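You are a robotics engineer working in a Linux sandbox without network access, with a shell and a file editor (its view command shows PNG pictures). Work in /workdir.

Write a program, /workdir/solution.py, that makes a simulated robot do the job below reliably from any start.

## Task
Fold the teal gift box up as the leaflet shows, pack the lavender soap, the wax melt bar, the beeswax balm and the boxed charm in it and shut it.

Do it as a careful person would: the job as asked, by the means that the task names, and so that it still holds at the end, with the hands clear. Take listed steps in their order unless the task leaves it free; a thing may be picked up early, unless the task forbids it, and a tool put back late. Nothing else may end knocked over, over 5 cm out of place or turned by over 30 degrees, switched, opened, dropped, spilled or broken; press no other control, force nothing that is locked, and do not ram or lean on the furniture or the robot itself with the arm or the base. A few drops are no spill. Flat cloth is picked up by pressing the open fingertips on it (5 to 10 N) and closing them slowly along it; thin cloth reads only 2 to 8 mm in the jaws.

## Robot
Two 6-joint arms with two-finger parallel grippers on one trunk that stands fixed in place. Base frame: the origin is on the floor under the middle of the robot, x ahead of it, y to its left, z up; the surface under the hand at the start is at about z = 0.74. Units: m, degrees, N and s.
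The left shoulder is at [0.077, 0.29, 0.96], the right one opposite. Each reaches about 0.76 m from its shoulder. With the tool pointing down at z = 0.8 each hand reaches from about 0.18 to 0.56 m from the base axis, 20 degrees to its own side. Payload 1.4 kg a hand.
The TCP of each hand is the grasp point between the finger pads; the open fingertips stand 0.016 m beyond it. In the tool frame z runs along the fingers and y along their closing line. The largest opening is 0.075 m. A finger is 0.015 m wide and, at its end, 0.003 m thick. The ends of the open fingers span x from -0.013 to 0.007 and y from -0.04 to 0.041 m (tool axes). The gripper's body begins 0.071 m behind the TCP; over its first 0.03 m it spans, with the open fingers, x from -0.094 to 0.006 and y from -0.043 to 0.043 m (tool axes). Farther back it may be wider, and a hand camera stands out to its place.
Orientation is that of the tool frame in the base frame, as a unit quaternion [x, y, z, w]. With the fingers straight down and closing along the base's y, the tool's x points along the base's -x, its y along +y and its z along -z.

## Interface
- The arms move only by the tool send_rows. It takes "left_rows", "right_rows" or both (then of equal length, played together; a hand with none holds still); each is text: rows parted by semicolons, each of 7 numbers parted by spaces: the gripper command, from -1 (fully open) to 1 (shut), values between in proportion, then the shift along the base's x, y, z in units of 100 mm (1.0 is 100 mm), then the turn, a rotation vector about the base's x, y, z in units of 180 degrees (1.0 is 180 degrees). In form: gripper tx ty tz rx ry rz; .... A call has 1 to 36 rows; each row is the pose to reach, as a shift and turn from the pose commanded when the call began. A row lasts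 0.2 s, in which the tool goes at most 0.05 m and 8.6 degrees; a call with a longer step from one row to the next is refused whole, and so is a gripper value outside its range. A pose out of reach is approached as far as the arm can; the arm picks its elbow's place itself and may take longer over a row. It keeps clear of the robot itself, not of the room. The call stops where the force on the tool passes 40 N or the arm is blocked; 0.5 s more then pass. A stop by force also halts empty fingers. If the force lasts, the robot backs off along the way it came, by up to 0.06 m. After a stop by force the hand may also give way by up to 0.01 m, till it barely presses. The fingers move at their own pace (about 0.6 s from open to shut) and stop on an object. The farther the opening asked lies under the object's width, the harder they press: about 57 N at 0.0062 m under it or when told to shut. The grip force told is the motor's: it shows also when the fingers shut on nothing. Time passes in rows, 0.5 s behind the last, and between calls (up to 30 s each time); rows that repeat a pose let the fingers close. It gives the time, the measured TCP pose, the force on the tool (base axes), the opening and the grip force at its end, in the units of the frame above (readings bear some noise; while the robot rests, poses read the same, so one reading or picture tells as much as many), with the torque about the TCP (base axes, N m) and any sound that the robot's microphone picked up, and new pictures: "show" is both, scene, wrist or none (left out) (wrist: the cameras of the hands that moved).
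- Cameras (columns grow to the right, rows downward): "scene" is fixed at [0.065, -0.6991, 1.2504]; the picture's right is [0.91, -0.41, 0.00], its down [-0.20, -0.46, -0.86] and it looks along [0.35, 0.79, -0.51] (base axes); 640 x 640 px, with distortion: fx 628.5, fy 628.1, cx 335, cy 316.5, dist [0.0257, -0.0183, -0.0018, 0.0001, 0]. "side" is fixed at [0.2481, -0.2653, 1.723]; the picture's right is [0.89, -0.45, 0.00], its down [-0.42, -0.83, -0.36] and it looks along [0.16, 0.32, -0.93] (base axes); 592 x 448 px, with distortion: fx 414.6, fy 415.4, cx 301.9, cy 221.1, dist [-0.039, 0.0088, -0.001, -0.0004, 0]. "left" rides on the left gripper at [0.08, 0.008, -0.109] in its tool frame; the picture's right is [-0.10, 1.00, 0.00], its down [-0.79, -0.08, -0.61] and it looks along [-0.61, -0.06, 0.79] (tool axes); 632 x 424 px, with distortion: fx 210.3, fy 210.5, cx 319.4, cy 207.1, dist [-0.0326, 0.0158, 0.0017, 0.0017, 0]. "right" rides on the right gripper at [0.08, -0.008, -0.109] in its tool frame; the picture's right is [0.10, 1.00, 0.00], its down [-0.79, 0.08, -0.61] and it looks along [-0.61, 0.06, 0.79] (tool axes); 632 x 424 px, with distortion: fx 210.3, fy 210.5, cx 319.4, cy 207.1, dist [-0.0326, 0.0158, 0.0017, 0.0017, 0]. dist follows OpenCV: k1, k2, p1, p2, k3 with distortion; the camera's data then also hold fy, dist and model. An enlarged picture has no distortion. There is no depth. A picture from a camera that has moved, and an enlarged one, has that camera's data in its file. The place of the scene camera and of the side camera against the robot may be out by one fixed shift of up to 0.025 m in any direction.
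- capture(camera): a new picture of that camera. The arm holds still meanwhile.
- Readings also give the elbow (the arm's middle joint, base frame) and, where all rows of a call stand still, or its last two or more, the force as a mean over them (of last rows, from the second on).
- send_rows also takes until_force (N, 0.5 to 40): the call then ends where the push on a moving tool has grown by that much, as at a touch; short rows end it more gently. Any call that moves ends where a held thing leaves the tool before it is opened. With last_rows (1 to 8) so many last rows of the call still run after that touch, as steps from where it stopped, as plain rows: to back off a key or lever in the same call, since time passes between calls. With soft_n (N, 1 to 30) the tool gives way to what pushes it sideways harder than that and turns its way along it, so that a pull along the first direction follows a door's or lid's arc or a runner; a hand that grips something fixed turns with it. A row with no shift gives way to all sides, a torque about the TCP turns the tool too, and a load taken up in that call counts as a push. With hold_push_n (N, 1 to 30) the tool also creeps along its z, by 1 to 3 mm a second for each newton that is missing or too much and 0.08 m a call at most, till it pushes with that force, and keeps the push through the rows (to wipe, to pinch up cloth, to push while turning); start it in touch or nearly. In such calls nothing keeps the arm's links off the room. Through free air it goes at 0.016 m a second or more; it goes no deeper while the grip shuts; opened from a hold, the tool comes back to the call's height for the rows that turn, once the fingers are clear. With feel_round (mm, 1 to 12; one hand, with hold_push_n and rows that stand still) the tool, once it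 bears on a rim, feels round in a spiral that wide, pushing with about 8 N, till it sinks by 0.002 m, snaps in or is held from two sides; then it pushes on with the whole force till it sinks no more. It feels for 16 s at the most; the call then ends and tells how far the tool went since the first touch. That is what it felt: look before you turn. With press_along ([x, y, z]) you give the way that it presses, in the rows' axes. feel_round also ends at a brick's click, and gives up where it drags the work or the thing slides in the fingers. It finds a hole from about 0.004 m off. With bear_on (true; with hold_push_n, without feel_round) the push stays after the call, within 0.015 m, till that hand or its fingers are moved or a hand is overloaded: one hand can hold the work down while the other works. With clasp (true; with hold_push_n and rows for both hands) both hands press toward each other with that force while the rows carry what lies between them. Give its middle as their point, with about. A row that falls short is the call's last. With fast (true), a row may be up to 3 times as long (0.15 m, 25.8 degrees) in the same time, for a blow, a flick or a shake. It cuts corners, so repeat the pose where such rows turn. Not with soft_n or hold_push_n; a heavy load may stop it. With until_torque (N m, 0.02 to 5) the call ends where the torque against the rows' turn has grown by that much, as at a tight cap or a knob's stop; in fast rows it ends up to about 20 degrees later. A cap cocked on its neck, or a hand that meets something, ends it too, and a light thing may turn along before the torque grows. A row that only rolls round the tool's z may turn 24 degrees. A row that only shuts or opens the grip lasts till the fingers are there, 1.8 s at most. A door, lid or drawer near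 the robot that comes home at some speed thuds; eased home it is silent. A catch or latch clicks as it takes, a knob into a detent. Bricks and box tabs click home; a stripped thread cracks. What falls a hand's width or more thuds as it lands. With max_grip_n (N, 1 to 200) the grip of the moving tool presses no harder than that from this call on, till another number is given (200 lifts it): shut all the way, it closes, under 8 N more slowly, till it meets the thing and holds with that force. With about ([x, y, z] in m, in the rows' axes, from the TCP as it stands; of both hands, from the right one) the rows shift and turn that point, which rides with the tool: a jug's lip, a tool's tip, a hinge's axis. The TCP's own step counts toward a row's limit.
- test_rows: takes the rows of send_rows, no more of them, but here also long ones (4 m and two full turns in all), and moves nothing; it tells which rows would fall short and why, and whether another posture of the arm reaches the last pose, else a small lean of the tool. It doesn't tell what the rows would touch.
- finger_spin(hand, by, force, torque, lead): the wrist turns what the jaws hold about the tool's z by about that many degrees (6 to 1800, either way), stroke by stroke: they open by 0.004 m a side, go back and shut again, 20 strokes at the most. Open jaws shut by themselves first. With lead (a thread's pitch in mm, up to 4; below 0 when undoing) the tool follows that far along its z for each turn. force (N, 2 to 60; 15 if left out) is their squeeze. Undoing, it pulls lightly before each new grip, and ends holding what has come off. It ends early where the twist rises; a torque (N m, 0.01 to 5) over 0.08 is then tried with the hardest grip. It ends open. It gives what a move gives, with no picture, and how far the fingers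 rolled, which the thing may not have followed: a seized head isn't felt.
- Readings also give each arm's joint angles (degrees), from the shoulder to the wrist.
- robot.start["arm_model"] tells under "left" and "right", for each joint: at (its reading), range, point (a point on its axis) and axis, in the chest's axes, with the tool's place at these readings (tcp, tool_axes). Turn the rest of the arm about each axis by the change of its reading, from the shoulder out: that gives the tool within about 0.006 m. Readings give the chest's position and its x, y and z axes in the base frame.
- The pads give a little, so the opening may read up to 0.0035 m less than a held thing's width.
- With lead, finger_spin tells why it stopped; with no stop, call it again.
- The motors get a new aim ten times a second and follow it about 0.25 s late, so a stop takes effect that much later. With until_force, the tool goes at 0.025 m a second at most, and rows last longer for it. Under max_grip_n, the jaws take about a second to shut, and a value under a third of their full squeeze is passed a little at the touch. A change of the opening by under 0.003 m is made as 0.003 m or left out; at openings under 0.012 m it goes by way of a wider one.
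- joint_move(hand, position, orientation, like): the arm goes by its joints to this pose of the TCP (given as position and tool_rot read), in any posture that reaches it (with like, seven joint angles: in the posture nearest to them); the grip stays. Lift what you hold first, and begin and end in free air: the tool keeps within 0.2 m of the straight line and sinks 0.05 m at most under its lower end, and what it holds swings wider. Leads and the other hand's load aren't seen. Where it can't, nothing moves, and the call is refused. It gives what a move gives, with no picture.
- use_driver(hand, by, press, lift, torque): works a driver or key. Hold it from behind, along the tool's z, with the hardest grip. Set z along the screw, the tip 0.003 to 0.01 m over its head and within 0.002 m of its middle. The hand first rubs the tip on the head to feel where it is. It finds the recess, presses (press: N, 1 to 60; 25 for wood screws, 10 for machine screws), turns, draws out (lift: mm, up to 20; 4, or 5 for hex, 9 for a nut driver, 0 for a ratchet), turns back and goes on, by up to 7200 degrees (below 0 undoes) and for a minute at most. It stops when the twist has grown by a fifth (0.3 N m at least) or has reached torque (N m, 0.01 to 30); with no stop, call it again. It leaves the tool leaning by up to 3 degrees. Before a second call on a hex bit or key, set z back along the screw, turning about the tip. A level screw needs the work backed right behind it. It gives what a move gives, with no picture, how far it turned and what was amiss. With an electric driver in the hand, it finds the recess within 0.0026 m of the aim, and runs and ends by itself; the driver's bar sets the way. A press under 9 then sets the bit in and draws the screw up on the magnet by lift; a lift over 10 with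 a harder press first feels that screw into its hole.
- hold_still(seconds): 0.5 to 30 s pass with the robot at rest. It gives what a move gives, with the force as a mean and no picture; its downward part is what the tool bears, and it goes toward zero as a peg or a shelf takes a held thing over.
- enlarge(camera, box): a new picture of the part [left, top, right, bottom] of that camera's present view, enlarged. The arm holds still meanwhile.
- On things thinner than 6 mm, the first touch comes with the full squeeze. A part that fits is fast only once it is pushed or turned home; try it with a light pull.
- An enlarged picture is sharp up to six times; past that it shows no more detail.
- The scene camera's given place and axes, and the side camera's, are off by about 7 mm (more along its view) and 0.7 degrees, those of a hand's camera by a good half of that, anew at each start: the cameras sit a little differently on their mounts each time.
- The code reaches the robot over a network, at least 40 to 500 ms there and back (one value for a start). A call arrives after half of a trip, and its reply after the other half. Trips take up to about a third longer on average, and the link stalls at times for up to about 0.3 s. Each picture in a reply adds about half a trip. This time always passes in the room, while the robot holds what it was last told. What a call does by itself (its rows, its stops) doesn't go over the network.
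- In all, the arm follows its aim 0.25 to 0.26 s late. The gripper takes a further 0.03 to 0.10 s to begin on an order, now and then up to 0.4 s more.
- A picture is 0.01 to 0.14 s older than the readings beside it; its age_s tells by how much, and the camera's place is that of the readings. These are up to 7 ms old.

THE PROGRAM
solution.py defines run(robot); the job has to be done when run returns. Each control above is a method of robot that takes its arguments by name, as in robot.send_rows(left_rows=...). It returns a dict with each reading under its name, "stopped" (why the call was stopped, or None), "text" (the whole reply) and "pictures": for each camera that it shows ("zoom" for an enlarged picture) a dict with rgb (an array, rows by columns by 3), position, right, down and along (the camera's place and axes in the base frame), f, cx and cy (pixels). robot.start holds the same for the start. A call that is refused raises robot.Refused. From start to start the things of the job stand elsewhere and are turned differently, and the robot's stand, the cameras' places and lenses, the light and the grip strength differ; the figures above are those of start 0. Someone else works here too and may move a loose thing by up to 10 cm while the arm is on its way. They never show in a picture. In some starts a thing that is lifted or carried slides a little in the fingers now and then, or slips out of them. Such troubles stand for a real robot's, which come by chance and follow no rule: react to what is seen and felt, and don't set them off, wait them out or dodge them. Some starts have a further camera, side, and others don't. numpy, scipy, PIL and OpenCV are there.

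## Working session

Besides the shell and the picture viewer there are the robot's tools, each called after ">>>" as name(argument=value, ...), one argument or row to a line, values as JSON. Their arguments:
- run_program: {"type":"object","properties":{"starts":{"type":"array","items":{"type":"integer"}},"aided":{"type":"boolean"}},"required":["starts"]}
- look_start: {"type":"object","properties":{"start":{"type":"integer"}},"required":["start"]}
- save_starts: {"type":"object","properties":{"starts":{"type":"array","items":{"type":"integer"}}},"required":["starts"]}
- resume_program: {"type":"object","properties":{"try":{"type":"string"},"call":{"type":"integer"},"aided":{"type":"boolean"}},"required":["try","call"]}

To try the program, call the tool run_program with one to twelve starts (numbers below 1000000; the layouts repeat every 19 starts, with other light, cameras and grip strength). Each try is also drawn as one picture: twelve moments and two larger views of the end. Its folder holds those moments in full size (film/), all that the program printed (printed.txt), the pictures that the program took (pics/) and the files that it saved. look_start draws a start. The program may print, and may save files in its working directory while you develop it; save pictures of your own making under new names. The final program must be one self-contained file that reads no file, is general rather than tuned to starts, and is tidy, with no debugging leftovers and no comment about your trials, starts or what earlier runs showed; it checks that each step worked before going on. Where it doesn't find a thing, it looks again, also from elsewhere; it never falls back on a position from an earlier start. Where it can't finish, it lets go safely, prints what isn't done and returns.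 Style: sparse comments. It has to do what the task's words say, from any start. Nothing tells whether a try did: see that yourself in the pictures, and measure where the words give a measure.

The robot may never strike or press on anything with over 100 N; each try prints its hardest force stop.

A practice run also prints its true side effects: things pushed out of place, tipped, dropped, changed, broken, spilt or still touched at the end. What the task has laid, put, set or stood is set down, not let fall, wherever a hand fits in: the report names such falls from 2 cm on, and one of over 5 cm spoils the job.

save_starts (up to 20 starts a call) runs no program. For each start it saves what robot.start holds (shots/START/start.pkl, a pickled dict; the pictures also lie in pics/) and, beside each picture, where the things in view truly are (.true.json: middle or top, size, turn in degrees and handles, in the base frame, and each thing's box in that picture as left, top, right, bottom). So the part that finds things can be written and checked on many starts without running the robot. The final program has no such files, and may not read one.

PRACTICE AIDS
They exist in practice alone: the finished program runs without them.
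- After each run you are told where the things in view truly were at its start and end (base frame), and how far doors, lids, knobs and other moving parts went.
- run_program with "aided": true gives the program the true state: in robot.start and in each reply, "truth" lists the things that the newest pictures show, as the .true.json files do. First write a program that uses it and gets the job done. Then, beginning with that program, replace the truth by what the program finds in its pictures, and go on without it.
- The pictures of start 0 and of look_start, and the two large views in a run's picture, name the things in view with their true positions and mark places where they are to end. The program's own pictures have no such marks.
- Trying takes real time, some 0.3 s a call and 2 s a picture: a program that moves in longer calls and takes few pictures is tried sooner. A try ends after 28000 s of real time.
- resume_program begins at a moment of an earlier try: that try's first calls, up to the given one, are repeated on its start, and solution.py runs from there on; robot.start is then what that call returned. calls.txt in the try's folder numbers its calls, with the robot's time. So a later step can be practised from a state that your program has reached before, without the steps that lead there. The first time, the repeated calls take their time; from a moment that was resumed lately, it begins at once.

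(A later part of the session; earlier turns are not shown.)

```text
truly, parts that move: teal gift box lid flap turns from 90 (shut) to 0 (open) degrees: -0 at the start, -0 to 108.4 on the way, 86.6 at the end; teal gift box lid turns from 90 (shut) to 0 (open) degrees: -0 at the start, -0.1 to 92.9 on the way, 92.9 at the end; teal gift box right back ear turns from 90 (shut) to 0 (open) degrees: 0 at the start, -73.5 to 138 on the way, 89.4 at the end; teal gift box left lid wing turns from 90 (shut) to 0 (open) degrees: 0 at the start, 0 to 170.1 on the way, 98.3 at the end; teal gift box right lid wing turns from 90 (shut) to 0 (open) degrees: 0 at the start, 0 to 172 on the way, 100.2 at the end; teal gift box right side turns from 90 (shut) to 0 (open) degrees: 0 at the start, 0 to 159.1 on the way, 89.2 at the end; teal gift box back wall turns from 90 (shut) to 0 (open) degrees: -0 at the start, -1 to 90.6 on the way, 87.3 at the end; teal gift box left back ear turns from 90 (shut) to 0 (open) degrees: 0 at the start, -74 to 150.4 on the way, 89.4 at the end

start 10: the program ran to its end; ended at 620 s after 316 calls; force stops 8, the hardest at 42 N; side effects: none; picture: runs/067_start10/film.png
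truly, at the start (base frame, m): teal gift box middle [0.395, -0.013, 0.741], turned -127.0 degrees; lavender soap middle [0.383, 0.273, 0.749], turned -148.0 degrees; teal gift box inside top [0.397, -0.014, 0.743], turned -127.0 degrees; wax melt bar middle [0.566, 0.121, 0.748], turned 25.0 degrees; beeswax balm middle [0.548, -0.384, 0.749], turned 138.0 degrees; boxed charm middle [0.321, -0.274, 0.748], turned -143.0 degrees; teal gift box wall top middle [0.295, 0.062, 0.741], turned to -0.0 degrees (shut 90.0, open 0.0); teal gift box inner wall middle [0.274, 0.077, 0.741], turned to 0.0 degrees (shut 90.0, open 0.0); teal gift box front wall middle [0.315, 0.046, 0.741], turned to -0.0 degrees (shut 90.0, open 0.0); teal gift box right back ear middle [0.407, -0.163, 0.741], turned to 0.0 degrees (shut 90.0, open 0.0); teal gift box left front ear middle [0.381, 0.139, 0.741], turned to -0.0 degrees (shut 90.0, open 0.0); teal gift box right side middle [0.327, -0.105, 0.741], turned to 0.0 degrees (shut 90.0, open 0.0); teal gift box right lid wing middle [0.491, -0.213, 0.741], turned to 0.0 degrees (shut 90.0, open 0.0); teal gift box left side middle [0.463, 0.079, 0.741], turned to 0.0 degrees (shut 90.0, open 0.0); teal gift box right front ear middle [0.246, -0.044, 0.741], turned to -0.0 degrees (shut 90.0, open 0.0); teal gift box back wall middle [0.475, -0.072, 0.741], turned to -0.0 degrees (shut 90.0, open 0.0)
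truly, at the end (base frame, m): teal gift box middle [0.395, -0.013, 0.741], turned -127.0 degrees; lavender soap middle [0.319, 0.324, 0.749], turned 179.0 degrees; teal gift box inside top [0.397, -0.014, 0.743], turned -127.0 degrees; wax melt bar middle [0.473, 0.324, 0.748], turned -1.0 degrees; beeswax balm middle [0.548, -0.384, 0.749], turned 138.0 degrees; boxed charm middle [0.325, -0.423, 0.748], turned -179.0 degrees; teal gift box right back ear middle [0.407, -0.163, 0.741], turned to 0.0 degrees (shut 90.0, open 0.0); teal gift box left front ear middle [0.381, 0.139, 0.741], turned to -0.0 degrees (shut 90.0, open 0.0); teal gift box right lid wing middle [0.491, -0.213, 0.741], turned to 0.0 degrees (shut 90.0, open 0.0); teal gift box right side middle [0.327, -0.105, 0.741], turned to 0.0 degrees (shut 90.0, open 0.0); teal gift box inner wall middle [0.274, 0.077, 0.741], turned to 0.0 degrees (shut 90.0, open 0.0); teal gift box wall top middle [0.295, 0.062, 0.741], turned to -0.0 degrees (shut 90.0, open 0.0); teal gift box front wall middle [0.315, 0.046, 0.741], turned to -0.0 degrees (shut 90.0, open 0.0); teal gift box left side middle [0.463, 0.079, 0.741], turned to 0.0 degrees (shut 90.0, open 0.0); teal gift box right front ear middle [0.246, -0.044, 0.741], turned to -0.0 degrees (shut 90.0, open 0.0); teal gift box back wall middle [0.475, -0.072, 0.741], turned to -0.0 degrees (shut 90.0, open 0.0)
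truly, parts that move: teal gift box wall top turns from 90 (shut) to 0 (open) degrees: -0 at the start, -0 to -0 on the way, -0 at the end; teal gift box inner wall turns from 90 (shut) to 0 (open) degrees: 0 at the start, 0 to 0 on the way, 0 at the end; teal gift box front wall turns from 90 (shut) to 0 (open) degrees: -0 at the start, -0 to -0 on the way, -0 at the end; teal gift box right back ear turns from 90 (shut) to 0 (open) degrees: 0 at the start, 0 to 0 on the way, 0 at the end; teal gift box left front ear turns from 90 (shut) to 0 (open) degrees: -0 at the start, -0 to -0 on the way, -0 at the end; teal gift box right side turns from 90 (shut) to 0 (open) degrees: 0 at the start, 0 to 0 on the way, 0 at the end; teal gift box right lid wing turns from 90 (shut) to 0 (open) degrees: 0 at the start, 0 to 0 on the way, 0 at the end; teal gift box left side turns from 90 (shut) to 0 (open) degrees: 0 at the start, 0 to 0 on the way, 0 at the end

start 11: the program ran to its end; ended at 1346 s after 641 calls; force stops 0; side effects: none; picture: runs/067_start11/film.png
truly, at the start (base frame, m): teal gift box middle [0.321, -0.014, 0.741], turned -98.0 degrees; lavender soap middle [0.537, 0.291, 0.749], turned 97.0 degrees; teal gift box inside top [0.323, -0.014, 0.743], turned -98.0 degrees; wax melt bar middle [0.45, 0.259, 0.748], turned 10.0 degrees; beeswax balm middle [0.235, -0.243, 0.749], turned 24.0 degrees; boxed charm middle [0.4, -0.397, 0.748], turned -47.0 degrees; teal gift box right side middle [0.305, -0.127, 0.741], turned to 0.0 degrees (shut 90.0, open 0.0); teal gift box left side middle [0.337, 0.099, 0.741], turned to 0.0 degrees (shut 90.0, open 0.0); teal gift box left front ear middle [0.236, 0.113, 0.741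], turned to -0.0 degrees (shut 90.0, open 0.0); teal gift box right back ear middle [0.403, -0.141, 0.741], turned to 0.0 degrees (shut 90.0, open 0.0); teal gift box right front ear middle [0.204, -0.113, 0.741], turned to -0.0 degrees (shut 90.0, open 0.0); teal gift box left back ear middle [0.435, 0.085, 0.741], turned to 0.0 degrees (shut 90.0, open 0.0); teal gift box front wall middle [0.223, 0.0, 0.741], turned to -0.0 degrees (shut 90.0, open 0.0); teal gift box wall top middle [0.197, 0.004, 0.741], turned to -0.0 degrees (shut 90.0, open 0.0); teal gift box back wall middle [0.419, -0.028, 0.741], turned to -0.0 degrees (shut 90.0, open 0.0); teal gift box inner wall middle [0.172, 0.007, 0.741], turned to -0.0 degrees (shut 90.0, open 0.0)
truly, at the end (base frame, m): teal gift box middle [0.383, 0.019, 0.741], turned -179.0 degrees; teal gift box inside top [0.383, 0.017, 0.743], turned -179.0 degrees; teal gift box wall top middle [0.383, 0.093, 0.787], turned to 80.3 degrees (shut 90.0, open 0.0); teal gift box right front ear middle [0.32, 0.092, 0.764], turned to 89.6 degrees (shut 90.0, open 0.0); teal gift box front wall middle [0.383, 0.096, 0.764], turned to 89.4 degrees (shut 90.0, open 0.0); teal gift box inner wall middle [0.383, 0.089, 0.766], turned to 98.7 degrees (shut 90.0, open 0.0); teal gift box lid flap middle [0.383, 0.084, 0.769], turned to 86.9 degrees (shut 90.0, open 0.0); teal gift box right back ear middle [0.318, -0.055, 0.764], turned to 89.4 degrees (shut 90.0, open 0.0); teal gift box back wall middle [0.384, -0.059, 0.764], turned to 87.2 degrees (shut 90.0, open 0.0); teal gift box lid middle [0.383, 0.012, 0.787], turned to 92.7 degrees (shut 90.0, open 0.0); teal gift box right lid wing middle [0.299, 0.014, 0.77], turned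 to 100.3 degrees (shut 90.0, open 0.0); teal gift box right side middle [0.292, 0.018, 0.764], turned to 90.1 degrees (shut 90.0, open 0.0); teal gift box left lid wing middle [0.467, 0.016, 0.77], turned to 99.8 degrees (shut 90.0, open 0.0); teal gift box left side middle [0.475, 0.02, 0.764], turned to 90.2 degrees (shut 90.0, open 0.0)
truly, parts that move: teal gift box right side turns from 90 (shut) to 0 (open) degrees: 0 at the start, 0 to 159.6 on the way, 90.1 at the end; teal gift box left side turns from 90 (shut) to 0 (open) degrees: 0 at the start, 0 to 159.7 on the way, 90.2 at the end; teal gift box left front ear turns from 90 (shut) to 0 (open) degrees: -0 at the start, -75.5 to 141 on the way, 89.6 at the end; teal gift box right back ear turns from 90 (shut) to 0 (open) degrees: 0 at the start, -75 to 148.8 on the way, 89.4 at the end; teal gift box right front ear turns from 90 (shut) to 0 (open) degrees: -0 at the start, -75 to 139.2 on the way, 89.6 at the end; teal gift box left back ear turns from 90 (shut) to 0 (open) degrees: 0 at the start, -75.4 to 153 on the way, 89.4 at the end; teal gift box front wall turns from 90 (shut) to 0 (open) degrees: -0 at the start, -0 to 90.6 on the way, 89.4 at the end; teal gift box wall top turns from 90 (shut) to 0 (open) degrees: -0 at the start, -0 to 96.9 on the way, 80.3 at the end

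start 12: the program ran to its end; ended at 133 s after 161 calls; force stops 0; side effects: none; picture: runs/067_start12/film.png
truly, at the start (base frame, m): teal gift box middle [0.451, 0.06, 0.741], turned 68.0 degrees; lavender soap middle [0.318, 0.307, 0.749], turned 5.0 degrees; teal gift box inside top [0.449, 0.061, 0.743], turned 68.0 degrees; wax melt bar middle [0.65, 0.221, 0.748], turned 50.0 degrees; beeswax balm middle [0.53, -0.179, 0.749], turned 113.0 degrees; boxed charm middle [0.385, -0.249, 0.748], turned -9.0 degrees; teal gift box right back ear middle [0.402, 0.203, 0.741], turned to 0.0 degrees (shut 90.0, open 0.0); teal gift box right lid wing middle [0.307, 0.23, 0.741], turned to 0.0 degrees (shut 90.0, open 0.0); teal gift box back wall middle [0.359, 0.097, 0.741], turned to -0.0 degrees (shut 90.0, open 0.0); teal gift box lid middle [0.271, 0.132, 0.741], turned to -0.0 degrees (shut 90.0, open 0.0); teal gift box right side middle [0.493, 0.166, 0.741], turned to 0.0 degrees (shut 90.0, open 0.0); teal gift box left back ear middle [0.317, -0.009, 0.741], turned to 0.0 degrees (shut 90.0, open 0.0); teal gift box lid flap middle [0.188, 0.166, 0.741], turned to -0.0 degrees (shut 90.0, open 0.0); teal gift box left lid wing middle [0.23, 0.037, 0.741], turned to 0.0 degrees (shut 90.0, open 0.0); teal gift box left side middle [0.408, -0.046, 0.741], turned to 0.0 degrees (shut 90.0, open 0.0); teal gift box right front ear middle [0.588, 0.128, 0.741], turned to -0.0 degrees (shut 90.0, open 0.0)
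truly, at the end (base frame, m): teal gift box middle [0.451, 0.06, 0.741], turned 68.0 degrees; lavender soap middle [0.318, 0.307, 0.749], turned 5.0 degrees; teal gift box inside top [0.449, 0.061, 0.743], turned 68.0 degrees; wax melt bar middle [0.65, 0.221, 0.748], turned 50.0 degrees; beeswax balm middle [0.53, -0.179, 0.749], turned 113.0 degrees; boxed charm middle [0.385, -0.249, 0.748], turned -9.0 degrees; teal gift box right lid wing middle [0.307, 0.23, 0.741], turned to 0.0 degrees (shut 90.0, open 0.0); teal gift box right back ear middle [0.402, 0.203, 0.741], turned to 0.0 degrees (shut 90.0, open 0.0); teal gift box lid middle [0.271, 0.132, 0.741], turned to -0.0 degrees (shut 90.0, open 0.0); teal gift box lid flap middle [0.188, 0.166, 0.741], turned to -0.0 degrees (shut 90.0, open 0.0); teal gift box back wall middle [0.359, 0.097, 0.741], turned to -0.0 degrees (shut 90.0, open 0.0); teal gift box right side middle [0.493, 0.166, 0.741], turned to 0.0 degrees (shut 90.0, open 0.0); teal gift box left side middle [0.408, -0.046, 0.741], turned to 0.0 degrees (shut 90.0, open 0.0); teal gift box left front ear middle [0.503, -0.083, 0.741], turned to -0.0 degrees (shut 90.0, open 0.0); teal gift box left lid wing middle [0.23, 0.037, 0.741], turned to 0.0 degrees (shut 90.0, open 0.0); teal gift box left back ear middle [0.317, -0.009, 0.741], turned to 0.0 degrees (shut 90.0, open 0.0)
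truly, parts that move: teal gift box right back ear turns from 90 (shut) to 0 (open) degrees: 0 at the start, 0 to 0 on the way, 0 at the end; teal gift box right lid wing turns from 90 (shut) to 0 (open) degrees: 0 at the start, 0 to 0 on the way, 0 at the end; teal gift box back wall turns from 90 (shut) to 0 (open) degrees: -0 at the start, -0 to -0 on the way, -0 at the end; teal gift box lid turns from 90 (shut) to 0 (open) degrees: -0 at the start, -0 to -0 on the way, -0 at the end; teal gift box right side turns from 90 (shut) to 0 (open) degrees: 0 at the start, 0 to 0 on the way, 0 at the end; teal gift box left back ear turns from 90 (shut) to 0 (open) degrees: 0 at the start, 0 to 0 on the way, 0 at the end; teal gift box lid flap turns from 90 (shut) to 0 (open) degrees: -0 at the start, -0 to -0 on the way, -0 at the end; teal gift box left lid wing turns from 90 (shut) to 0 (open) degrees: 0 at the start, 0 to 0 on the way, 0 at the end

start 13: the program ran to its end; ended at 443 s after 256 calls; force stops 0; side effects: none; picture: runs/067_start13/film.png
truly, at the start (base frame, m): teal gift box middle [0.313, -0.028, 0.741], turned -66.0 degrees; lavender soap middle [0.403, 0.256, 0.749], turned -150.0 degrees; teal gift box inside top [0.315, -0.027, 0.743], turned -66.0 degrees; wax melt bar middle [0.209, 0.185, 0.748], turned -75.0 degrees; beeswax balm middle [0.231, -0.285, 0.749], turned 94.0 degrees; boxed charm middle [0.389, -0.203, 0.748], turned 86.0 degrees; teal gift box right side middle [0.36, -0.132, 0.741], turned to 0.0 degrees (shut 90.0, open 0.0); teal gift box right front ear middle [0.268, -0.174, 0.741], turned to -0.0 degrees (shut 90.0, open 0.0); teal gift box front wall middle [0.223, -0.069, 0.741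], turned to -0.0 degrees (shut 90.0, open 0.0); teal gift box wall top middle [0.199, -0.08, 0.741], turned to -0.0 degrees (shut 90.0, open 0.0); teal gift box left back ear middle [0.356, 0.117, 0.741], turned to 0.0 degrees (shut 90.0, open 0.0); teal gift box left side middle [0.266, 0.076, 0.741], turned to 0.0 degrees (shut 90.0, open 0.0); teal gift box inner wall middle [0.176, -0.09, 0.741], turned to 0.0 degrees (shut 90.0, open 0.0); teal gift box right back ear middle [0.45, -0.091, 0.741], turned to 0.0 degrees (shut 90.0, open 0.0); teal gift box back wall middle [0.403, 0.013, 0.741], turned to -0.0 degrees (shut 90.0, open 0.0); teal gift box left lid wing middle [0.448, 0.148, 0.741], turned to 0.0 degrees (shut 90.0, open 0.0)
truly, at the end (base frame, m): teal gift box middle [0.313, -0.028, 0.741], turned -66.0 degrees; lavender soap middle [0.324, 0.327, 0.749], turned 180.0 degrees; teal gift box inside top [0.315, -0.027, 0.743], turned -66.0 degrees; wax melt bar middle [0.209, 0.185, 0.748], turned -75.0 degrees; beeswax balm middle [0.231, -0.285, 0.749], turned 94.0 degrees; boxed charm middle [0.389, -0.203, 0.748], turned 86.0 degrees; teal gift box right front ear middle [0.268, -0.174, 0.741], turned to -0.0 degrees (shut 90.0, open 0.0); teal gift box right side middle [0.36, -0.132, 0.741], turned to 0.0 degrees (shut 90.0, open 0.0); teal gift box left back ear middle [0.356, 0.117, 0.741], turned to 0.0 degrees (shut 90.0, open 0.0); teal gift box left lid wing middle [0.448, 0.148, 0.741], turned to 0.0 degrees (shut 90.0, open 0.0); teal gift box left side middle [0.266, 0.076, 0.741], turned to 0.0 degrees (shut 90.0, open 0.0); teal gift box right back ear middle [0.45, -0.091, 0.741], turned to 0.0 degrees (shut 90.0, open 0.0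); teal gift box front wall middle [0.223, -0.069, 0.741], turned to -0.0 degrees (shut 90.0, open 0.0); teal gift box wall top middle [0.199, -0.08, 0.741], turned to -0.0 degrees (shut 90.0, open 0.0); teal gift box inner wall middle [0.176, -0.09, 0.741], turned to 0.0 degrees (shut 90.0, open 0.0); teal gift box lid middle [0.489, 0.052, 0.741], turned to 0.0 degrees (shut 90.0, open 0.0)
truly, parts that move: teal gift box right side turns from 90 (shut) to 0 (open) degrees: 0 at the start, 0 to 0 on the way, 0 at the end; teal gift box right front ear turns from 90 (shut) to 0 (open) degrees: -0 at the start, -0 to -0 on the way, -0 at the end; teal gift box front wall turns from 90 (shut) to 0 (open) degrees: -0 at the start, -0 to -0 on the way, -0 at the end; teal gift box wall top turns from 90 (shut) to 0 (open) degrees: -0 at the start, -0 to -0 on the way, -0 at the end; teal gift box left back ear turns from 90 (shut) to 0 (open) degrees: 0 at the start, 0 to 0 on the way, 0 at the end; teal gift box left side turns from 90 (shut) to 0 (open) degrees: 0 at the start, 0 to 0 on the way, 0 at the end; teal gift box inner wall turns from 90 (shut) to 0 (open) degrees: 0 at the start, 0 to 0 on the way, 0 at the end; teal gift box right back ear turns from 90 (shut) to 0 (open) degrees: 0 at the start, 0 to 0 on the way, 0 at the end

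start 14: the program ran to its end; ended at 1824 s after 759 calls; force stops 0; side effects: none; picture: runs/067_start14/film.png
truly, at the start (base frame, m): teal gift box middle [0.39, -0.075, 0.741], turned 121.0 degrees; lavender soap middle [0.35, 0.122, 0.749], turned 35.0 degrees; teal gift box inside top [0.388, -0.076, 0.743], turned 121.0 degrees; wax melt bar middle [0.276, 0.219, 0.748], turned 133.0 degrees; beeswax balm middle [0.405, -0.414, 0.749], turned 173.0 degrees; boxed charm middle [0.376, -0.304, 0.748], turned -64.0 degrees; teal gift box left lid wing middle [0.274, -0.265, 0.741], turned to 0.0 degrees (shut 90.0, open 0.0); teal gift box right side middle [0.332, 0.023, 0.741], turned to 0.0 degrees (shut 90.0, open 0.0); teal gift box left back ear middle [0.363, -0.224, 0.741], turned to 0.0 degrees (shut 90.0, open 0.0); teal gift box right back ear middle [0.247, -0.028, 0.741], turned to 0.0 degrees (shut 90.0, open 0.0); teal gift box lid middle [0.224, -0.174, 0.741], turned to -0.0 degrees (shut 90.0, open 0.0); teal gift box back wall middle [0.304, -0.126, 0.741], turned to -0.0 degrees (shut 90.0, open 0.0); teal gift box right front ear middle [0.419, 0.075, 0.741], turned to -0.0 degrees (shut 90.0, open 0.0); teal gift box lid flap middle [0.147, -0.219, 0.741], turned to -0.0 degrees (shut 90.0, open 0.0); teal gift box right lid wing middle [0.168, -0.086, 0.741], turned to 0.0 degrees (shut 90.0, open 0.0); teal gift box left side middle [0.448, -0.174, 0.741], turned to 0.0 degrees (shut 90.0, open 0.0)
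truly, at the end (base frame, m): teal gift box middle [0.382, 0.036, 0.741], turned -178.0 degrees; teal gift box inside top [0.382, 0.034, 0.743], turned -178.0 degrees; teal gift box wall top middle [0.38, 0.109, 0.787], turned to 84.9 degrees (shut 90.0, open 0.0); teal gift box right front ear middle [0.317, 0.107, 0.764], turned to 89.6 degrees (shut 90.0, open 0.0); teal gift box front wall middle [0.38, 0.112, 0.764], turned to 89.4 degrees (shut 90.0, open 0.0); teal gift box inner wall middle [0.38, 0.105, 0.765], turned to 94.2 degrees (shut 90.0, open 0.0); teal gift box lid flap middle [0.38, 0.101, 0.768], turned to 86.5 degrees (shut 90.0, open 0.0); teal gift box left front ear middle [0.443, 0.111, 0.764], turned to 89.6 degrees (shut 90.0, open 0.0); teal gift box back wall middle [0.384, -0.042, 0.764], turned to 87.2 degrees (shut 90.0, open 0.0); teal gift box lid middle [0.382, 0.028, 0.786], turned to 93.0 degrees (shut 90.0, open 0.0); teal gift box right side middle [0.29, 0.033, 0.764], turned to 89.9 degrees (shut 90.0, open 0.0); teal gift box right lid wing middle [0.295, 0.029, 0.769], turned to 88.5 degrees (shut 90.0, open 0.0); teal gift box left back ear middle [0.45, -0.036, 0.764], turned to 89.4 degrees (shut 90.0, open 0.0); teal gift box left side middle [0.473, 0.038, 0.764], turned to 90.2 degrees (shut 90.0, open 0.0)
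truly, parts that move: teal gift box left lid wing turns from 90 (shut) to 0 (open) degrees: 0 at the start, 0 to 172 on the way, 100.1 at the end; teal gift box right side turns from 90 (shut) to 0 (open) degrees: 0 at the start, 0 to 160 on the way, 89.9 at the end; teal gift box left back ear turns from 90 (shut) to 0 (open) degrees: 0 at the start, -76.6 to 151.7 on the way, 89.4 at the end; teal gift box right back ear turns from 90 (shut) to 0 (open) degrees: 0 at the start, -76.4 to 146.4 on the way, 89.4 at the end; teal gift box lid turns from 90 (shut) to 0 (open) degrees: -0 at the start, -1 to 93 on the way, 93 at the end; teal gift box back wall turns from 90 (shut) to 0 (open) degrees: -0 at the start, -1.6 to 90.5 on the way, 87.2 at the end; teal gift box right front ear turns from 90 (shut) to 0 (open) degrees: -0 at the start, -76.5 to 143 on the way, 89.6 at the end; teal gift box lid flap turns from 90 (shut) to 0 (open) degrees: -0 at the start, -0 to 109.5 on the way, 86.5 at the end

start 17: the program ran to its end; ended at 1354 s after 635 calls; force stops 0; side effects: none; picture: runs/067_start17/film.png
truly, at the start (base frame, m): teal gift box middle [0.385, -0.099, 0.741], turned -98.0 degrees; lavender soap middle [0.408, 0.215, 0.749], turned 133.0 degrees; teal gift box inside top [0.386, -0.099, 0.743], turned -98.0 degrees; wax melt bar middle [0.526, 0.164, 0.748], turned -101.0 degrees; beeswax balm middle [0.377, -0.405, 0.749], turned 98.0 degrees; boxed charm middle [0.496, -0.374, 0.748], turned 131.0 degrees; teal gift box left front ear middle [0.3, 0.028, 0.741], turned to -0.0 degrees (shut 90.0, open 0.0); teal gift box wall top middle [0.261, -0.081, 0.741], turned to -0.0 degrees (shut 90.0, open 0.0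); teal gift box inner wall middle [0.235, -0.077, 0.741], turned to 0.0 degrees (shut 90.0, open 0.0); teal gift box front wall middle [0.286, -0.085, 0.741], turned to -0.0 degrees (shut 90.0, open 0.0); teal gift box left side middle [0.401, 0.014, 0.741], turned to 0.0 degrees (shut 90.0, open 0.0); teal gift box left back ear middle [0.498, 0.0, 0.741], turned to 0.0 degrees (shut 90.0, open 0.0); teal gift box right front ear middle [0.268, -0.197, 0.741], turned to -0.0 degrees (shut 90.0, open 0.0); teal gift box back wall middle [0.483, -0.113, 0.741], turned to -0.0 degrees (shut 90.0, open 0.0); teal gift box right side middle [0.368, -0.212, 0.741], turned to 0.0 degrees (shut 90.0, open 0.0); teal gift box left lid wing middle [0.593, -0.024, 0.741], turned to 0.0 degrees (shut 90.0, open 0.0)
truly, at the end (base frame, m): teal gift box middle [0.388, 0.028, 0.741], turned -180.0 degrees; teal gift box inside top [0.388, 0.027, 0.743], turned -180.0 degrees; teal gift box wall top middle [0.388, 0.102, 0.787], turned to 81.3 degrees (shut 90.0, open 0.0); teal gift box right front ear middle [0.325, 0.102, 0.764], turned to 89.6 degrees (shut 90.0, open 0.0); teal gift box front wall middle [0.388, 0.105, 0.764], turned to 89.4 degrees (shut 90.0, open 0.0); teal gift box inner wall middle [0.388, 0.098, 0.765], turned to 97.6 degrees (shut 90.0, open 0.0); teal gift box lid flap middle [0.388, 0.094, 0.767], turned to 86.5 degrees (shut 90.0, open 0.0); teal gift box right back ear middle [0.322, -0.045, 0.764], turned to 89.4 degrees (shut 90.0, open 0.0); teal gift box back wall middle [0.388, -0.049, 0.764], turned to 87.3 degrees (shut 90.0, open 0.0); teal gift box lid middle [0.388, 0.021, 0.786], turned to 93.1 degrees (shut 90.0, open 0.0); teal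 gift box right side middle [0.296, 0.028, 0.764], turned to 90.1 degrees (shut 90.0, open 0.0); teal gift box right lid wing middle [0.304, 0.024, 0.769], turned to 100.8 degrees (shut 90.0, open 0.0); teal gift box left back ear middle [0.454, -0.045, 0.764], turned to 89.4 degrees (shut 90.0, open 0.0); teal gift box left lid wing middle [0.472, 0.024, 0.769], turned to 99.3 degrees (shut 90.0, open 0.0); teal gift box left side middle [0.479, 0.028, 0.764], turned to 89.2 degrees (shut 90.0, open 0.0)
truly, parts that move: teal gift box left front ear turns from 90 (shut) to 0 (open) degrees: -0 at the start, -74.1 to 141.8 on the way, 89.6 at the end; teal gift box wall top turns from 90 (shut) to 0 (open) degrees: -0 at the start, -0 to 97.4 on the way, 81.3 at the end; teal gift box inner wall turns from 90 (shut) to 0 (open) degrees: 0 at the start, 0 to 108.3 on the way, 97.6 at the end; teal gift box front wall turns from 90 (shut) to 0 (open) degrees: -0 at the start, -0 to 90.6 on the way, 89.4 at the end; teal gift box left side turns from 90 (shut) to 0 (open) degrees: 0 at the start, 0 to 159.3 on the way, 89.2 at the end; teal gift box left back ear turns from 90 (shut) to 0 (open) degrees: 0 at the start, -74 to 137.3 on the way, 89.4 at the end; teal gift box right front ear turns from 90 (shut) to 0 (open) degrees: -0 at the start, -73.9 to 134.1 on the way, 89.6 at the end; teal gift box back wall turns from 90 (shut) to 0 (open) degrees: -0 at the start, -1 to 90.6 on the way, 87.3 at the end
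```

```bash
cd /workdir; ls; ls dev; wc -l dev/p*.py; cat dev/o.sh dev/bx.sh; ls runs | tail -20
```

```text
dev
pics
runs
shots
solution.py
start0
a1.py
a2.py
a3.py
a4.py
a5.py
a6.py
bak1
bak2
base0.py
bx.sh
c1.py
c2.py
c3.py
c4.py
c5.py
c6.py
cal.pkl
e1.py
e10.py
e11.py
e12.py
e13.py
e14.py
e15.py
e16.py
e17.py
e2.py
e3.py
e4.py
e5.py
e6.py
e7.py
e8.py
e9.py
ed.py
fake.py
geo0.py
geo1.py
h1.py
h2.py
i1.py
i2.py
i3.py
i4.py
i5.py
i6.py
i7.py
i8.py
kin0.py
lg.py
m.py
model0.py
mont.py
o.sh
old_twist.py
p1_geom.py
p2_arm.py
p3_body.py
p4_box.py
p5_rig.py
p6_see.py
p7_fold.py
p8_items.py
p9_job.py
q.py
q2.py
q3.py
q4.py
r1.py
r2.py
r3.py
r4.py
t1.py
t2.py
t3.py
t4.py
t5.py
t6.py
t7.py
v0.py
v1.py
v2.py
v3.py
v4.py
v5.py
v6.py
v7.py
x_cal.py
x_dev.py
x_fold.py
x_rig.py
zooms.pkl
   83 dev/p1_geom.py
  116 dev/p2_arm.py
   32 dev/p3_body.py
   87 dev/p4_box.py
  224 dev/p5_rig.py
  348 dev/p6_see.py
  561 dev/p7_fold.py
  273 dev/p8_items.py
  380 dev/p9_job.py
 2104 total
# summary of a batch: o.sh 066
cd /workdir/runs; for d in $1_start*; do echo "== $d: $(grep -c . $d/out.txt) lines; $(grep checkpoint $d/out.txt | tail -1)"; grep -E -B${2:-0} "^Mishap|GAVE|Error|^! " $d/out.txt | grep -v "heard" | cut -c1-${3:-130}; grep " end " $d/out.txt | cut -c1-200; done
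cd /workdir; python3 - "$1" <<'P'
import sys,os
parts=[open('dev/%s.py'%f).read() for f in ('p1_geom','p2_arm','p3_body','p4_box','p5_rig','p6_see','p7_fold','p8_items','p9_job','x_dev',sys.argv[1]) if os.path.exists('dev/%s.py'%f)]
s='\n'.join(parts); compile(s,'s','exec'); open('solution.py','w').write(s)
P
065_start7
066_start0
066_start18
066_start2
066_start3
066_start5
066_start6
066_start7
067_start1
067_start10
067_start11
067_start12
067_start13
067_start14
067_start17
067_start4
067_start5
067_start7
067_start8
067_start9
```

```bash
cd /workdir/dev; cat p1_geom.py p2_arm.py p3_body.py p4_box.py
```

```text
import copy
import heapq
import itertools
from collections import namedtuple
from contextlib import suppress

import cv2
import numpy as np
from scipy.optimize import least_squares
from scipy.spatial.transform import Rotation

SIDES = ('left', 'right')
SIGN = {'left': 1, 'right': -1}
TABLE = 0.74
CARD = 0.0028
MM = 0.001


def turn(vector):
    return cv2.Rodrigues(np.asarray(vector, float))[0]


def turn_vector(R):
    return Rotation.from_matrix(R).as_rotvec()


def frame(p=(0, 0, 0), R=None):
    T = np.eye(4)
    T[:3, 3] = p
    if R is not None:
        T[:3, :3] = R
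    return T


def rx(deg):
    return turn([np.radians(deg), 0, 0])


def ry(deg):
    return turn([0, np.radians(deg), 0])


def rz(deg):
    return turn([0, 0, np.radians(deg)])


def about(point, R):
    return frame(point - R @ point, R)


def carry(T, points):
    return np.asarray(points, float) @ T[:3, :3].T + T[:3, 3]


def invert(T):
    return frame(-T[:3, :3].T @ T[:3, 3], T[:3, :3].T)


def gap(A, B):
    """The shift and turn, in base axes, that lead from pose A to pose B."""
    return np.r_[B[:3, 3] - A[:3, 3], turn_vector(B[:3, :3] @ A[:3, :3].T)]


def nudged(T, step):
    return frame(T[:3, 3] + step[:3], turn(step[3:]) @ T[:3, :3])


def squared(R):
    u, _, vt = np.linalg.svd(R)
    return u @ vt


def unit(v):
    v = np.asarray(v, float)
    return v / (np.linalg.norm(v, axis=-1, keepdims=True) + 1e-12)


def wrap(angle, period=360):
    return (angle + period / 2) % period - period / 2


DOWN = np.diag([-1.0, 1.0, -1.0])


def camera_pose(picture):
    return frame(picture['position'], squared(np.stack([picture['right'], picture['down'], picture['along']], 1)))


class Arm:
    """Kinematics of one arm. Its true pose differs from the readings by joint offsets and a shift."""
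    FRICTION = np.radians([0.3, 1.15, 0.75, 0.6, 0.6, 0.6])
    STIFFNESS = np.array([80.0, 80.0, 80.0, 10.0, 10.0, 10.0])
    JOINTS = [0, 1, 3, 4, 5, 6]

    def __init__(self, side, start):
        model = start['arm_model'][side]
        chest = np.round(start['chest position'], 3)
        self.side = side
        self.at = np.radians(model['at'])[self.JOINTS]
        self.limits = np.radians(model['range'])[self.JOINTS]
        self.points = np.array(model['point'])[self.JOINTS] + chest
        self.axes = unit(np.array(model['axis'])[self.JOINTS])
        self.home = frame(np.array(model['tcp']) + chest, squared(np.array(model['tool_axes']).T))
        self.offset, self.local, self.shift = np.zeros(6), np.zeros(6), np.zeros(3)
        self.read(start)
        self.width = self.opening
        self.slacken()
        self.told_mount = invert(self.fk(self.q)) @ camera_pose(start['pictures'][side])
        self.mount = self.told_mount.copy()

    def chain(self, q):
        R, t = np.eye(3), np.zeros(3)
        points, axes = np.empty((6, 3)), np.empty((6, 3))
        for j, (p, a) in enumerate(zip(self.points, self.axes)):
            points[j], axes[j] = R @ p + t, R @ a
            R = R @ turn(a * (q[j] - self.at[j]))
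            t = points[j] - R @ p
        return frame(t, R) @ self.home, points, axes

    def fk(self, q):
        return self.chain(q)[0]

    def jacobian(self, q):
        T, points, axes = self.chain(q)
        return T, np.vstack([np.cross(axes, T[:3, 3] - points).T, axes.T])

    def ik(self, target, q):
        q = q.copy()
        for _ in range(40):
            T, J = self.jacobian(q)
            error = gap(T, target)
            if np.abs(error).max() < 2e-5:
                return q
            step = np.linalg.solve(J.T @ J + 1e-5 * np.eye(6), J.T @ error)
            q += step * min(1.0, 0.4 / np.abs(step).max())
        return None

    def read(self, reply):
        q = np.radians(reply[self.side + '_joint angles'])[self.JOINTS]
        T, J = self.jacobian(q)
        J = J[:3]
        self.q = q + J.T @ np.linalg.solve(J @ J.T + 0.04 * np.eye(3), reply[self.side + '_position'] - T[:3, 3])
        self.opening = reply[self.side + '_opening']
        self.force = np.array(reply[self.side + '_wrist_force'])

    def read_camera(self, picture):
        q = self.ik(camera_pose(picture) @ invert(self.told_mount), self.q)
        self.q = self.q if q is None else q

    def pose(self, q=None):
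        return frame(self.shift) @ self.fk((self.q if q is None else q) + self.offset + self.local)

    def solve(self, target, seed):
        """The joint readings at which the tool truly is at the target, or None."""
        slack = self.offset + self.local
        q = self.ik(frame(-self.shift) @ target, seed + slack)
        return q - slack if q is not None and self.margin(q - slack) > 0 else None

    def margin(self, q):
        """Degrees left to the joint limits, or to the stretch of the elbow at which the readings lose track."""
        bend = q[2] - np.radians(14.5)
        longer = self.shift[:2] @ [np.cos(q[0]), -SIGN[self.side] * np.sin(q[0])] / 0.5186
        true_bend = 2 * np.arccos(np.clip(np.cos(bend / 2) + longer, -1, 1))
        elbow = min(min(bend, true_bend) - np.radians(12), 4 * (np.radians(15) - abs(bend - true_bend)))
        return np.degrees(min((q - self.limits[:, 0]).min(), (self.limits[:, 1] - q).min(), elbow)) - 2

    def seed(self, target):
        reach = heading(target[:3, 3] - self.points[0])
        roll = wrap(heading(-target[:3, 0]) - reach)
        return np.radians([-SIGN[self.side] * reach, 50, 70, 45, 90, SIGN[self.side] * np.clip(roll, -110, 110)])

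    def slacken(self):
        self.goal, self.order, self.sent = self.q.copy(), self.q.copy(), self.fk(self.q)
        self.drag, self.push = np.zeros(6), np.zeros(3)
        self.adrift = False

    def aim(self):
        return Aim(self.pose(self.goal), self.width, self.push)

    def head_for(self, q, opening, force):
        """The joint order that brings the readings to q against friction and the force."""
        self.drag = np.clip(self.drag + (q - self.goal) / np.radians(0.15), -1, 1)
        self.goal, self.width, self.push = q, opening, force
        return self.pushing(q, force) + self.drag * self.FRICTION, opening

    def pushing(self, q, force):
        return q + self.jacobian(q)[1][:3].T @ force / self.STIFFNESS

    def give(self, way):
        """Metres that the tool yields for each newton along this way."""
        return ((way @ self.jacobian(self.q)[1][:3]) ** 2 / self.STIFFNESS).sum()

    def rows(self, steps):
        start, rows = self.sent, []
        for self.order, opening in steps:
            self.sent = self.fk(self.order)
            d = gap(start, self.sent)
            rows.append([np.clip(1 - 2 * opening / OPEN, -1, 1), *d[:3] * 10, *d[3:] / np.pi])
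        return ';'.join(' '.join(f'{x:.5f}' for x in row) for row in rows)

# Balls (x, y, z, radius) that cover a hand and one of its fingers, in tool axes.
SHELL = MM * np.array([
    [-20, 24, -88, 24], [-20, -24, -88, 24], [-66, 24, -88, 24], [-66, -24, -88, 24], [-85, 0, -110, 18],
    [-44, 0, -120, 33], [-44, 0, -155, 33], [-44, 0, -190, 33], [87, 0, -118, 25], [50, 0, -125, 14],
    [15, 0, -130, 14]])
FINGER = MM * np.array([
    [-2, 2, 9, 7], [-6, 4, -10, 12], [-12, 6, -34, 17], [-8, 9, -60, 16], [-40, 9, -56, 17], [-75, 9, -66, 16]])


def body(arm, q, opening, as_read=False):
    """Balls that cover the forearm and hand; the fingers' come last."""
    T, p, axes = arm.chain(q if as_read else q + arm.offset + arm.local)
    finger = FINGER + [0, opening / 2, 0, 0]
    hand = np.vstack([SHELL, finger, finger * [1, -1, 1, 1]])
    hand[:, :3] = carry(T, hand[:, :3])
    out = unit((p[4] - p[5]) @ axes[4] * axes[4])
    forearm = [[*(p[2] + (p[3] - p[2]) * s), 0.045] for s in (0, 0.25, 0.5, 0.75, 1)]
    balls = np.vstack([forearm, [*(p[4] + 0.022 * out), 0.04], [*(p[3] + 0.04 * out), 0.035], hand])
    return balls if as_read else balls + [*arm.shift, 0]


def apart(a, b):
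    return (np.linalg.norm(a[:, None, :3] - b[None, :, :3], axis=2) - a[:, 3:] - b[:, 3]).min(initial=1.0)


def off_trunk(balls):
    return (np.hypot(np.maximum(balls[:, 0] - 0.17, 0), np.maximum(balls[:, 2] - 0.868, 0)) - balls[:, 3]).min()


def off_table(balls):
    return (balls[:, 2] - balls[:, 3]).min() - TABLE

X, Y, Z = np.eye(3)


def mirrored(outline):
    return [(x, -y) for x, y in outline[::-1]]


def whole(half):
    return half + mirrored(half)


def blank_panels():
    """Name: parent, a point on the crease, outward direction, outline, holes; in mm, x toward the lid."""
    slot = [(-72.7, 32), (-72.7, 69), (-68, 69), (-68, 32)]
    panels = {
        'base': (None, (0, 0), X, whole([(76.5, 91.5), (-76.5, 91.5)]), slot, mirrored(slot)),
        'front wall': ('base', (-76.5, 0), -X, whole([(-76.5, 93.5), (-123, 93.5)])),
        'wall top': ('front wall', (-121.6, 0), -X, whole([(-121.6, 89.5), (-128.5, 89.5)])),
        'inner wall': ('wall top', (-128.5, 0), -X,
                       whole([(-128.5, 89), (-173, 86.7), (-173, 68), (-176, 66.5), (-176, 34.5), (-173, 33)])),
        'back wall': ('base', (76.5, 0), X, whole([(123.5, 92.5), (76.5, 92.5)])),
        'lid': ('back wall', (121.5, 0), X, whole([(268, 88.3), (121.5, 88.3)])),
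        'lid flap': ('lid', (264.5, 0), X, whole([(305, 71), (264.5, 83.5)]))}
    paired = {
        'side': ('base', (0, 91.5), Y, [(74.5, 91.5), (74.5, 137.3), (-74.5, 137.3), (-74.5, 91.5)]),
        'front ear': ('side', (-73.2, 91.5), -X,
                      [(-73.2, 95.5), (-73.2, 135.5), (-112.5, 135.5), (-133, 125.5), (-133, 95.5)]),
        'back ear': ('side', (73.2, 91.5), X, [(127, 95.5), (127, 125.5), (107, 135.5), (73.2, 135.5), (73.2, 95.5)]),
        'lid wing': ('lid', (195, 87), Y, [(260.5, 87), (247, 125), (171, 125), (155.5, 117), (143, 108.5),
                                           (135.5, 101), (131, 94), (130, 87)])}
    for side, sign in SIGN.items():
        for name, (parent, (x, y), out, outline) in paired.items():
            panels[f'{side} {name}'] = (f'{side} side' if parent == 'side' else parent, (x, y * sign),
                                        out * [1, sign, 1], outline if sign > 0 else mirrored(outline))
    return panels


class Panel:
    def __init__(self, parent, crease, out, *contours):
        self.parent, self.out, self.axis = parent, out, np.cross(out, Z)
        self.crease = np.r_[MM * np.array(crease), CARD / 2]
        self.contours = [np.c_[MM * np.array(contour), np.full(len(contour), CARD / 2)] for contour in contours]
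        outline = self.contours[0]
        self.length = ((outline - self.crease) @ out).max()
        self.rim = np.vstack([np.linspace(a, b, 2 + int(np.linalg.norm(b - a) / 0.012))[1:]
                              for a, b in zip(outline, np.roll(outline, -1, 0))])
        self.stencil = np.zeros((640, 1280), np.uint8)
        cv2.fillPoly(self.stencil, [np.int32(np.round(2 * np.array(contour) + [640, 320])) for contour in contours], 1)

    def covers(self, points):
        cells = np.clip(np.round(points[:, :2] * 2000 + [640, 320]), 0, [1279, 639]).astype(int)
        return self.stencil[cells[:, 1], cells[:, 0]] > 0


PANELS = {name: Panel(*spec) for name, spec in blank_panels().items()}
LOCKED = {'front wall': 89.5, 'wall top': 80, 'inner wall': 99} \
    | {f'{side} {name}': 90 for side in SIDES for name in ('side', 'front ear')}


class Box:
    def __init__(self, pose, angles=None):
        self.pose = pose
        self.angles = dict.fromkeys(PANELS, 0.0) | (angles or {})

    def bent(self, angles):
        return Box(self.pose, self.angles | angles)

    def locked(self):
        return self.angles['front wall'] > 75 and self.angles['wall top'] + self.angles['inner wall'] > 150

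    def frames(self):
        frames = {None: self.pose}
        for name, panel in PANELS.items():
            frames[name] = frames[panel.parent] @ about(panel.crease, turn(panel.axis * np.radians(self.angles[name])))
        return frames

    def balls(self, without=()):
        frames = self.frames()
        points = np.vstack([carry(frames[name], panel.rim) for name, panel in PANELS.items() if name not in without])
        return np.c_[points, np.full(len(points), CARD / 2)]

    def at(self, x, y, z=0):
        return carry(self.pose, MM * np.array([x, y, z]))

    def way(self, direction):
        return self.pose[:3, :3] @ direction
```

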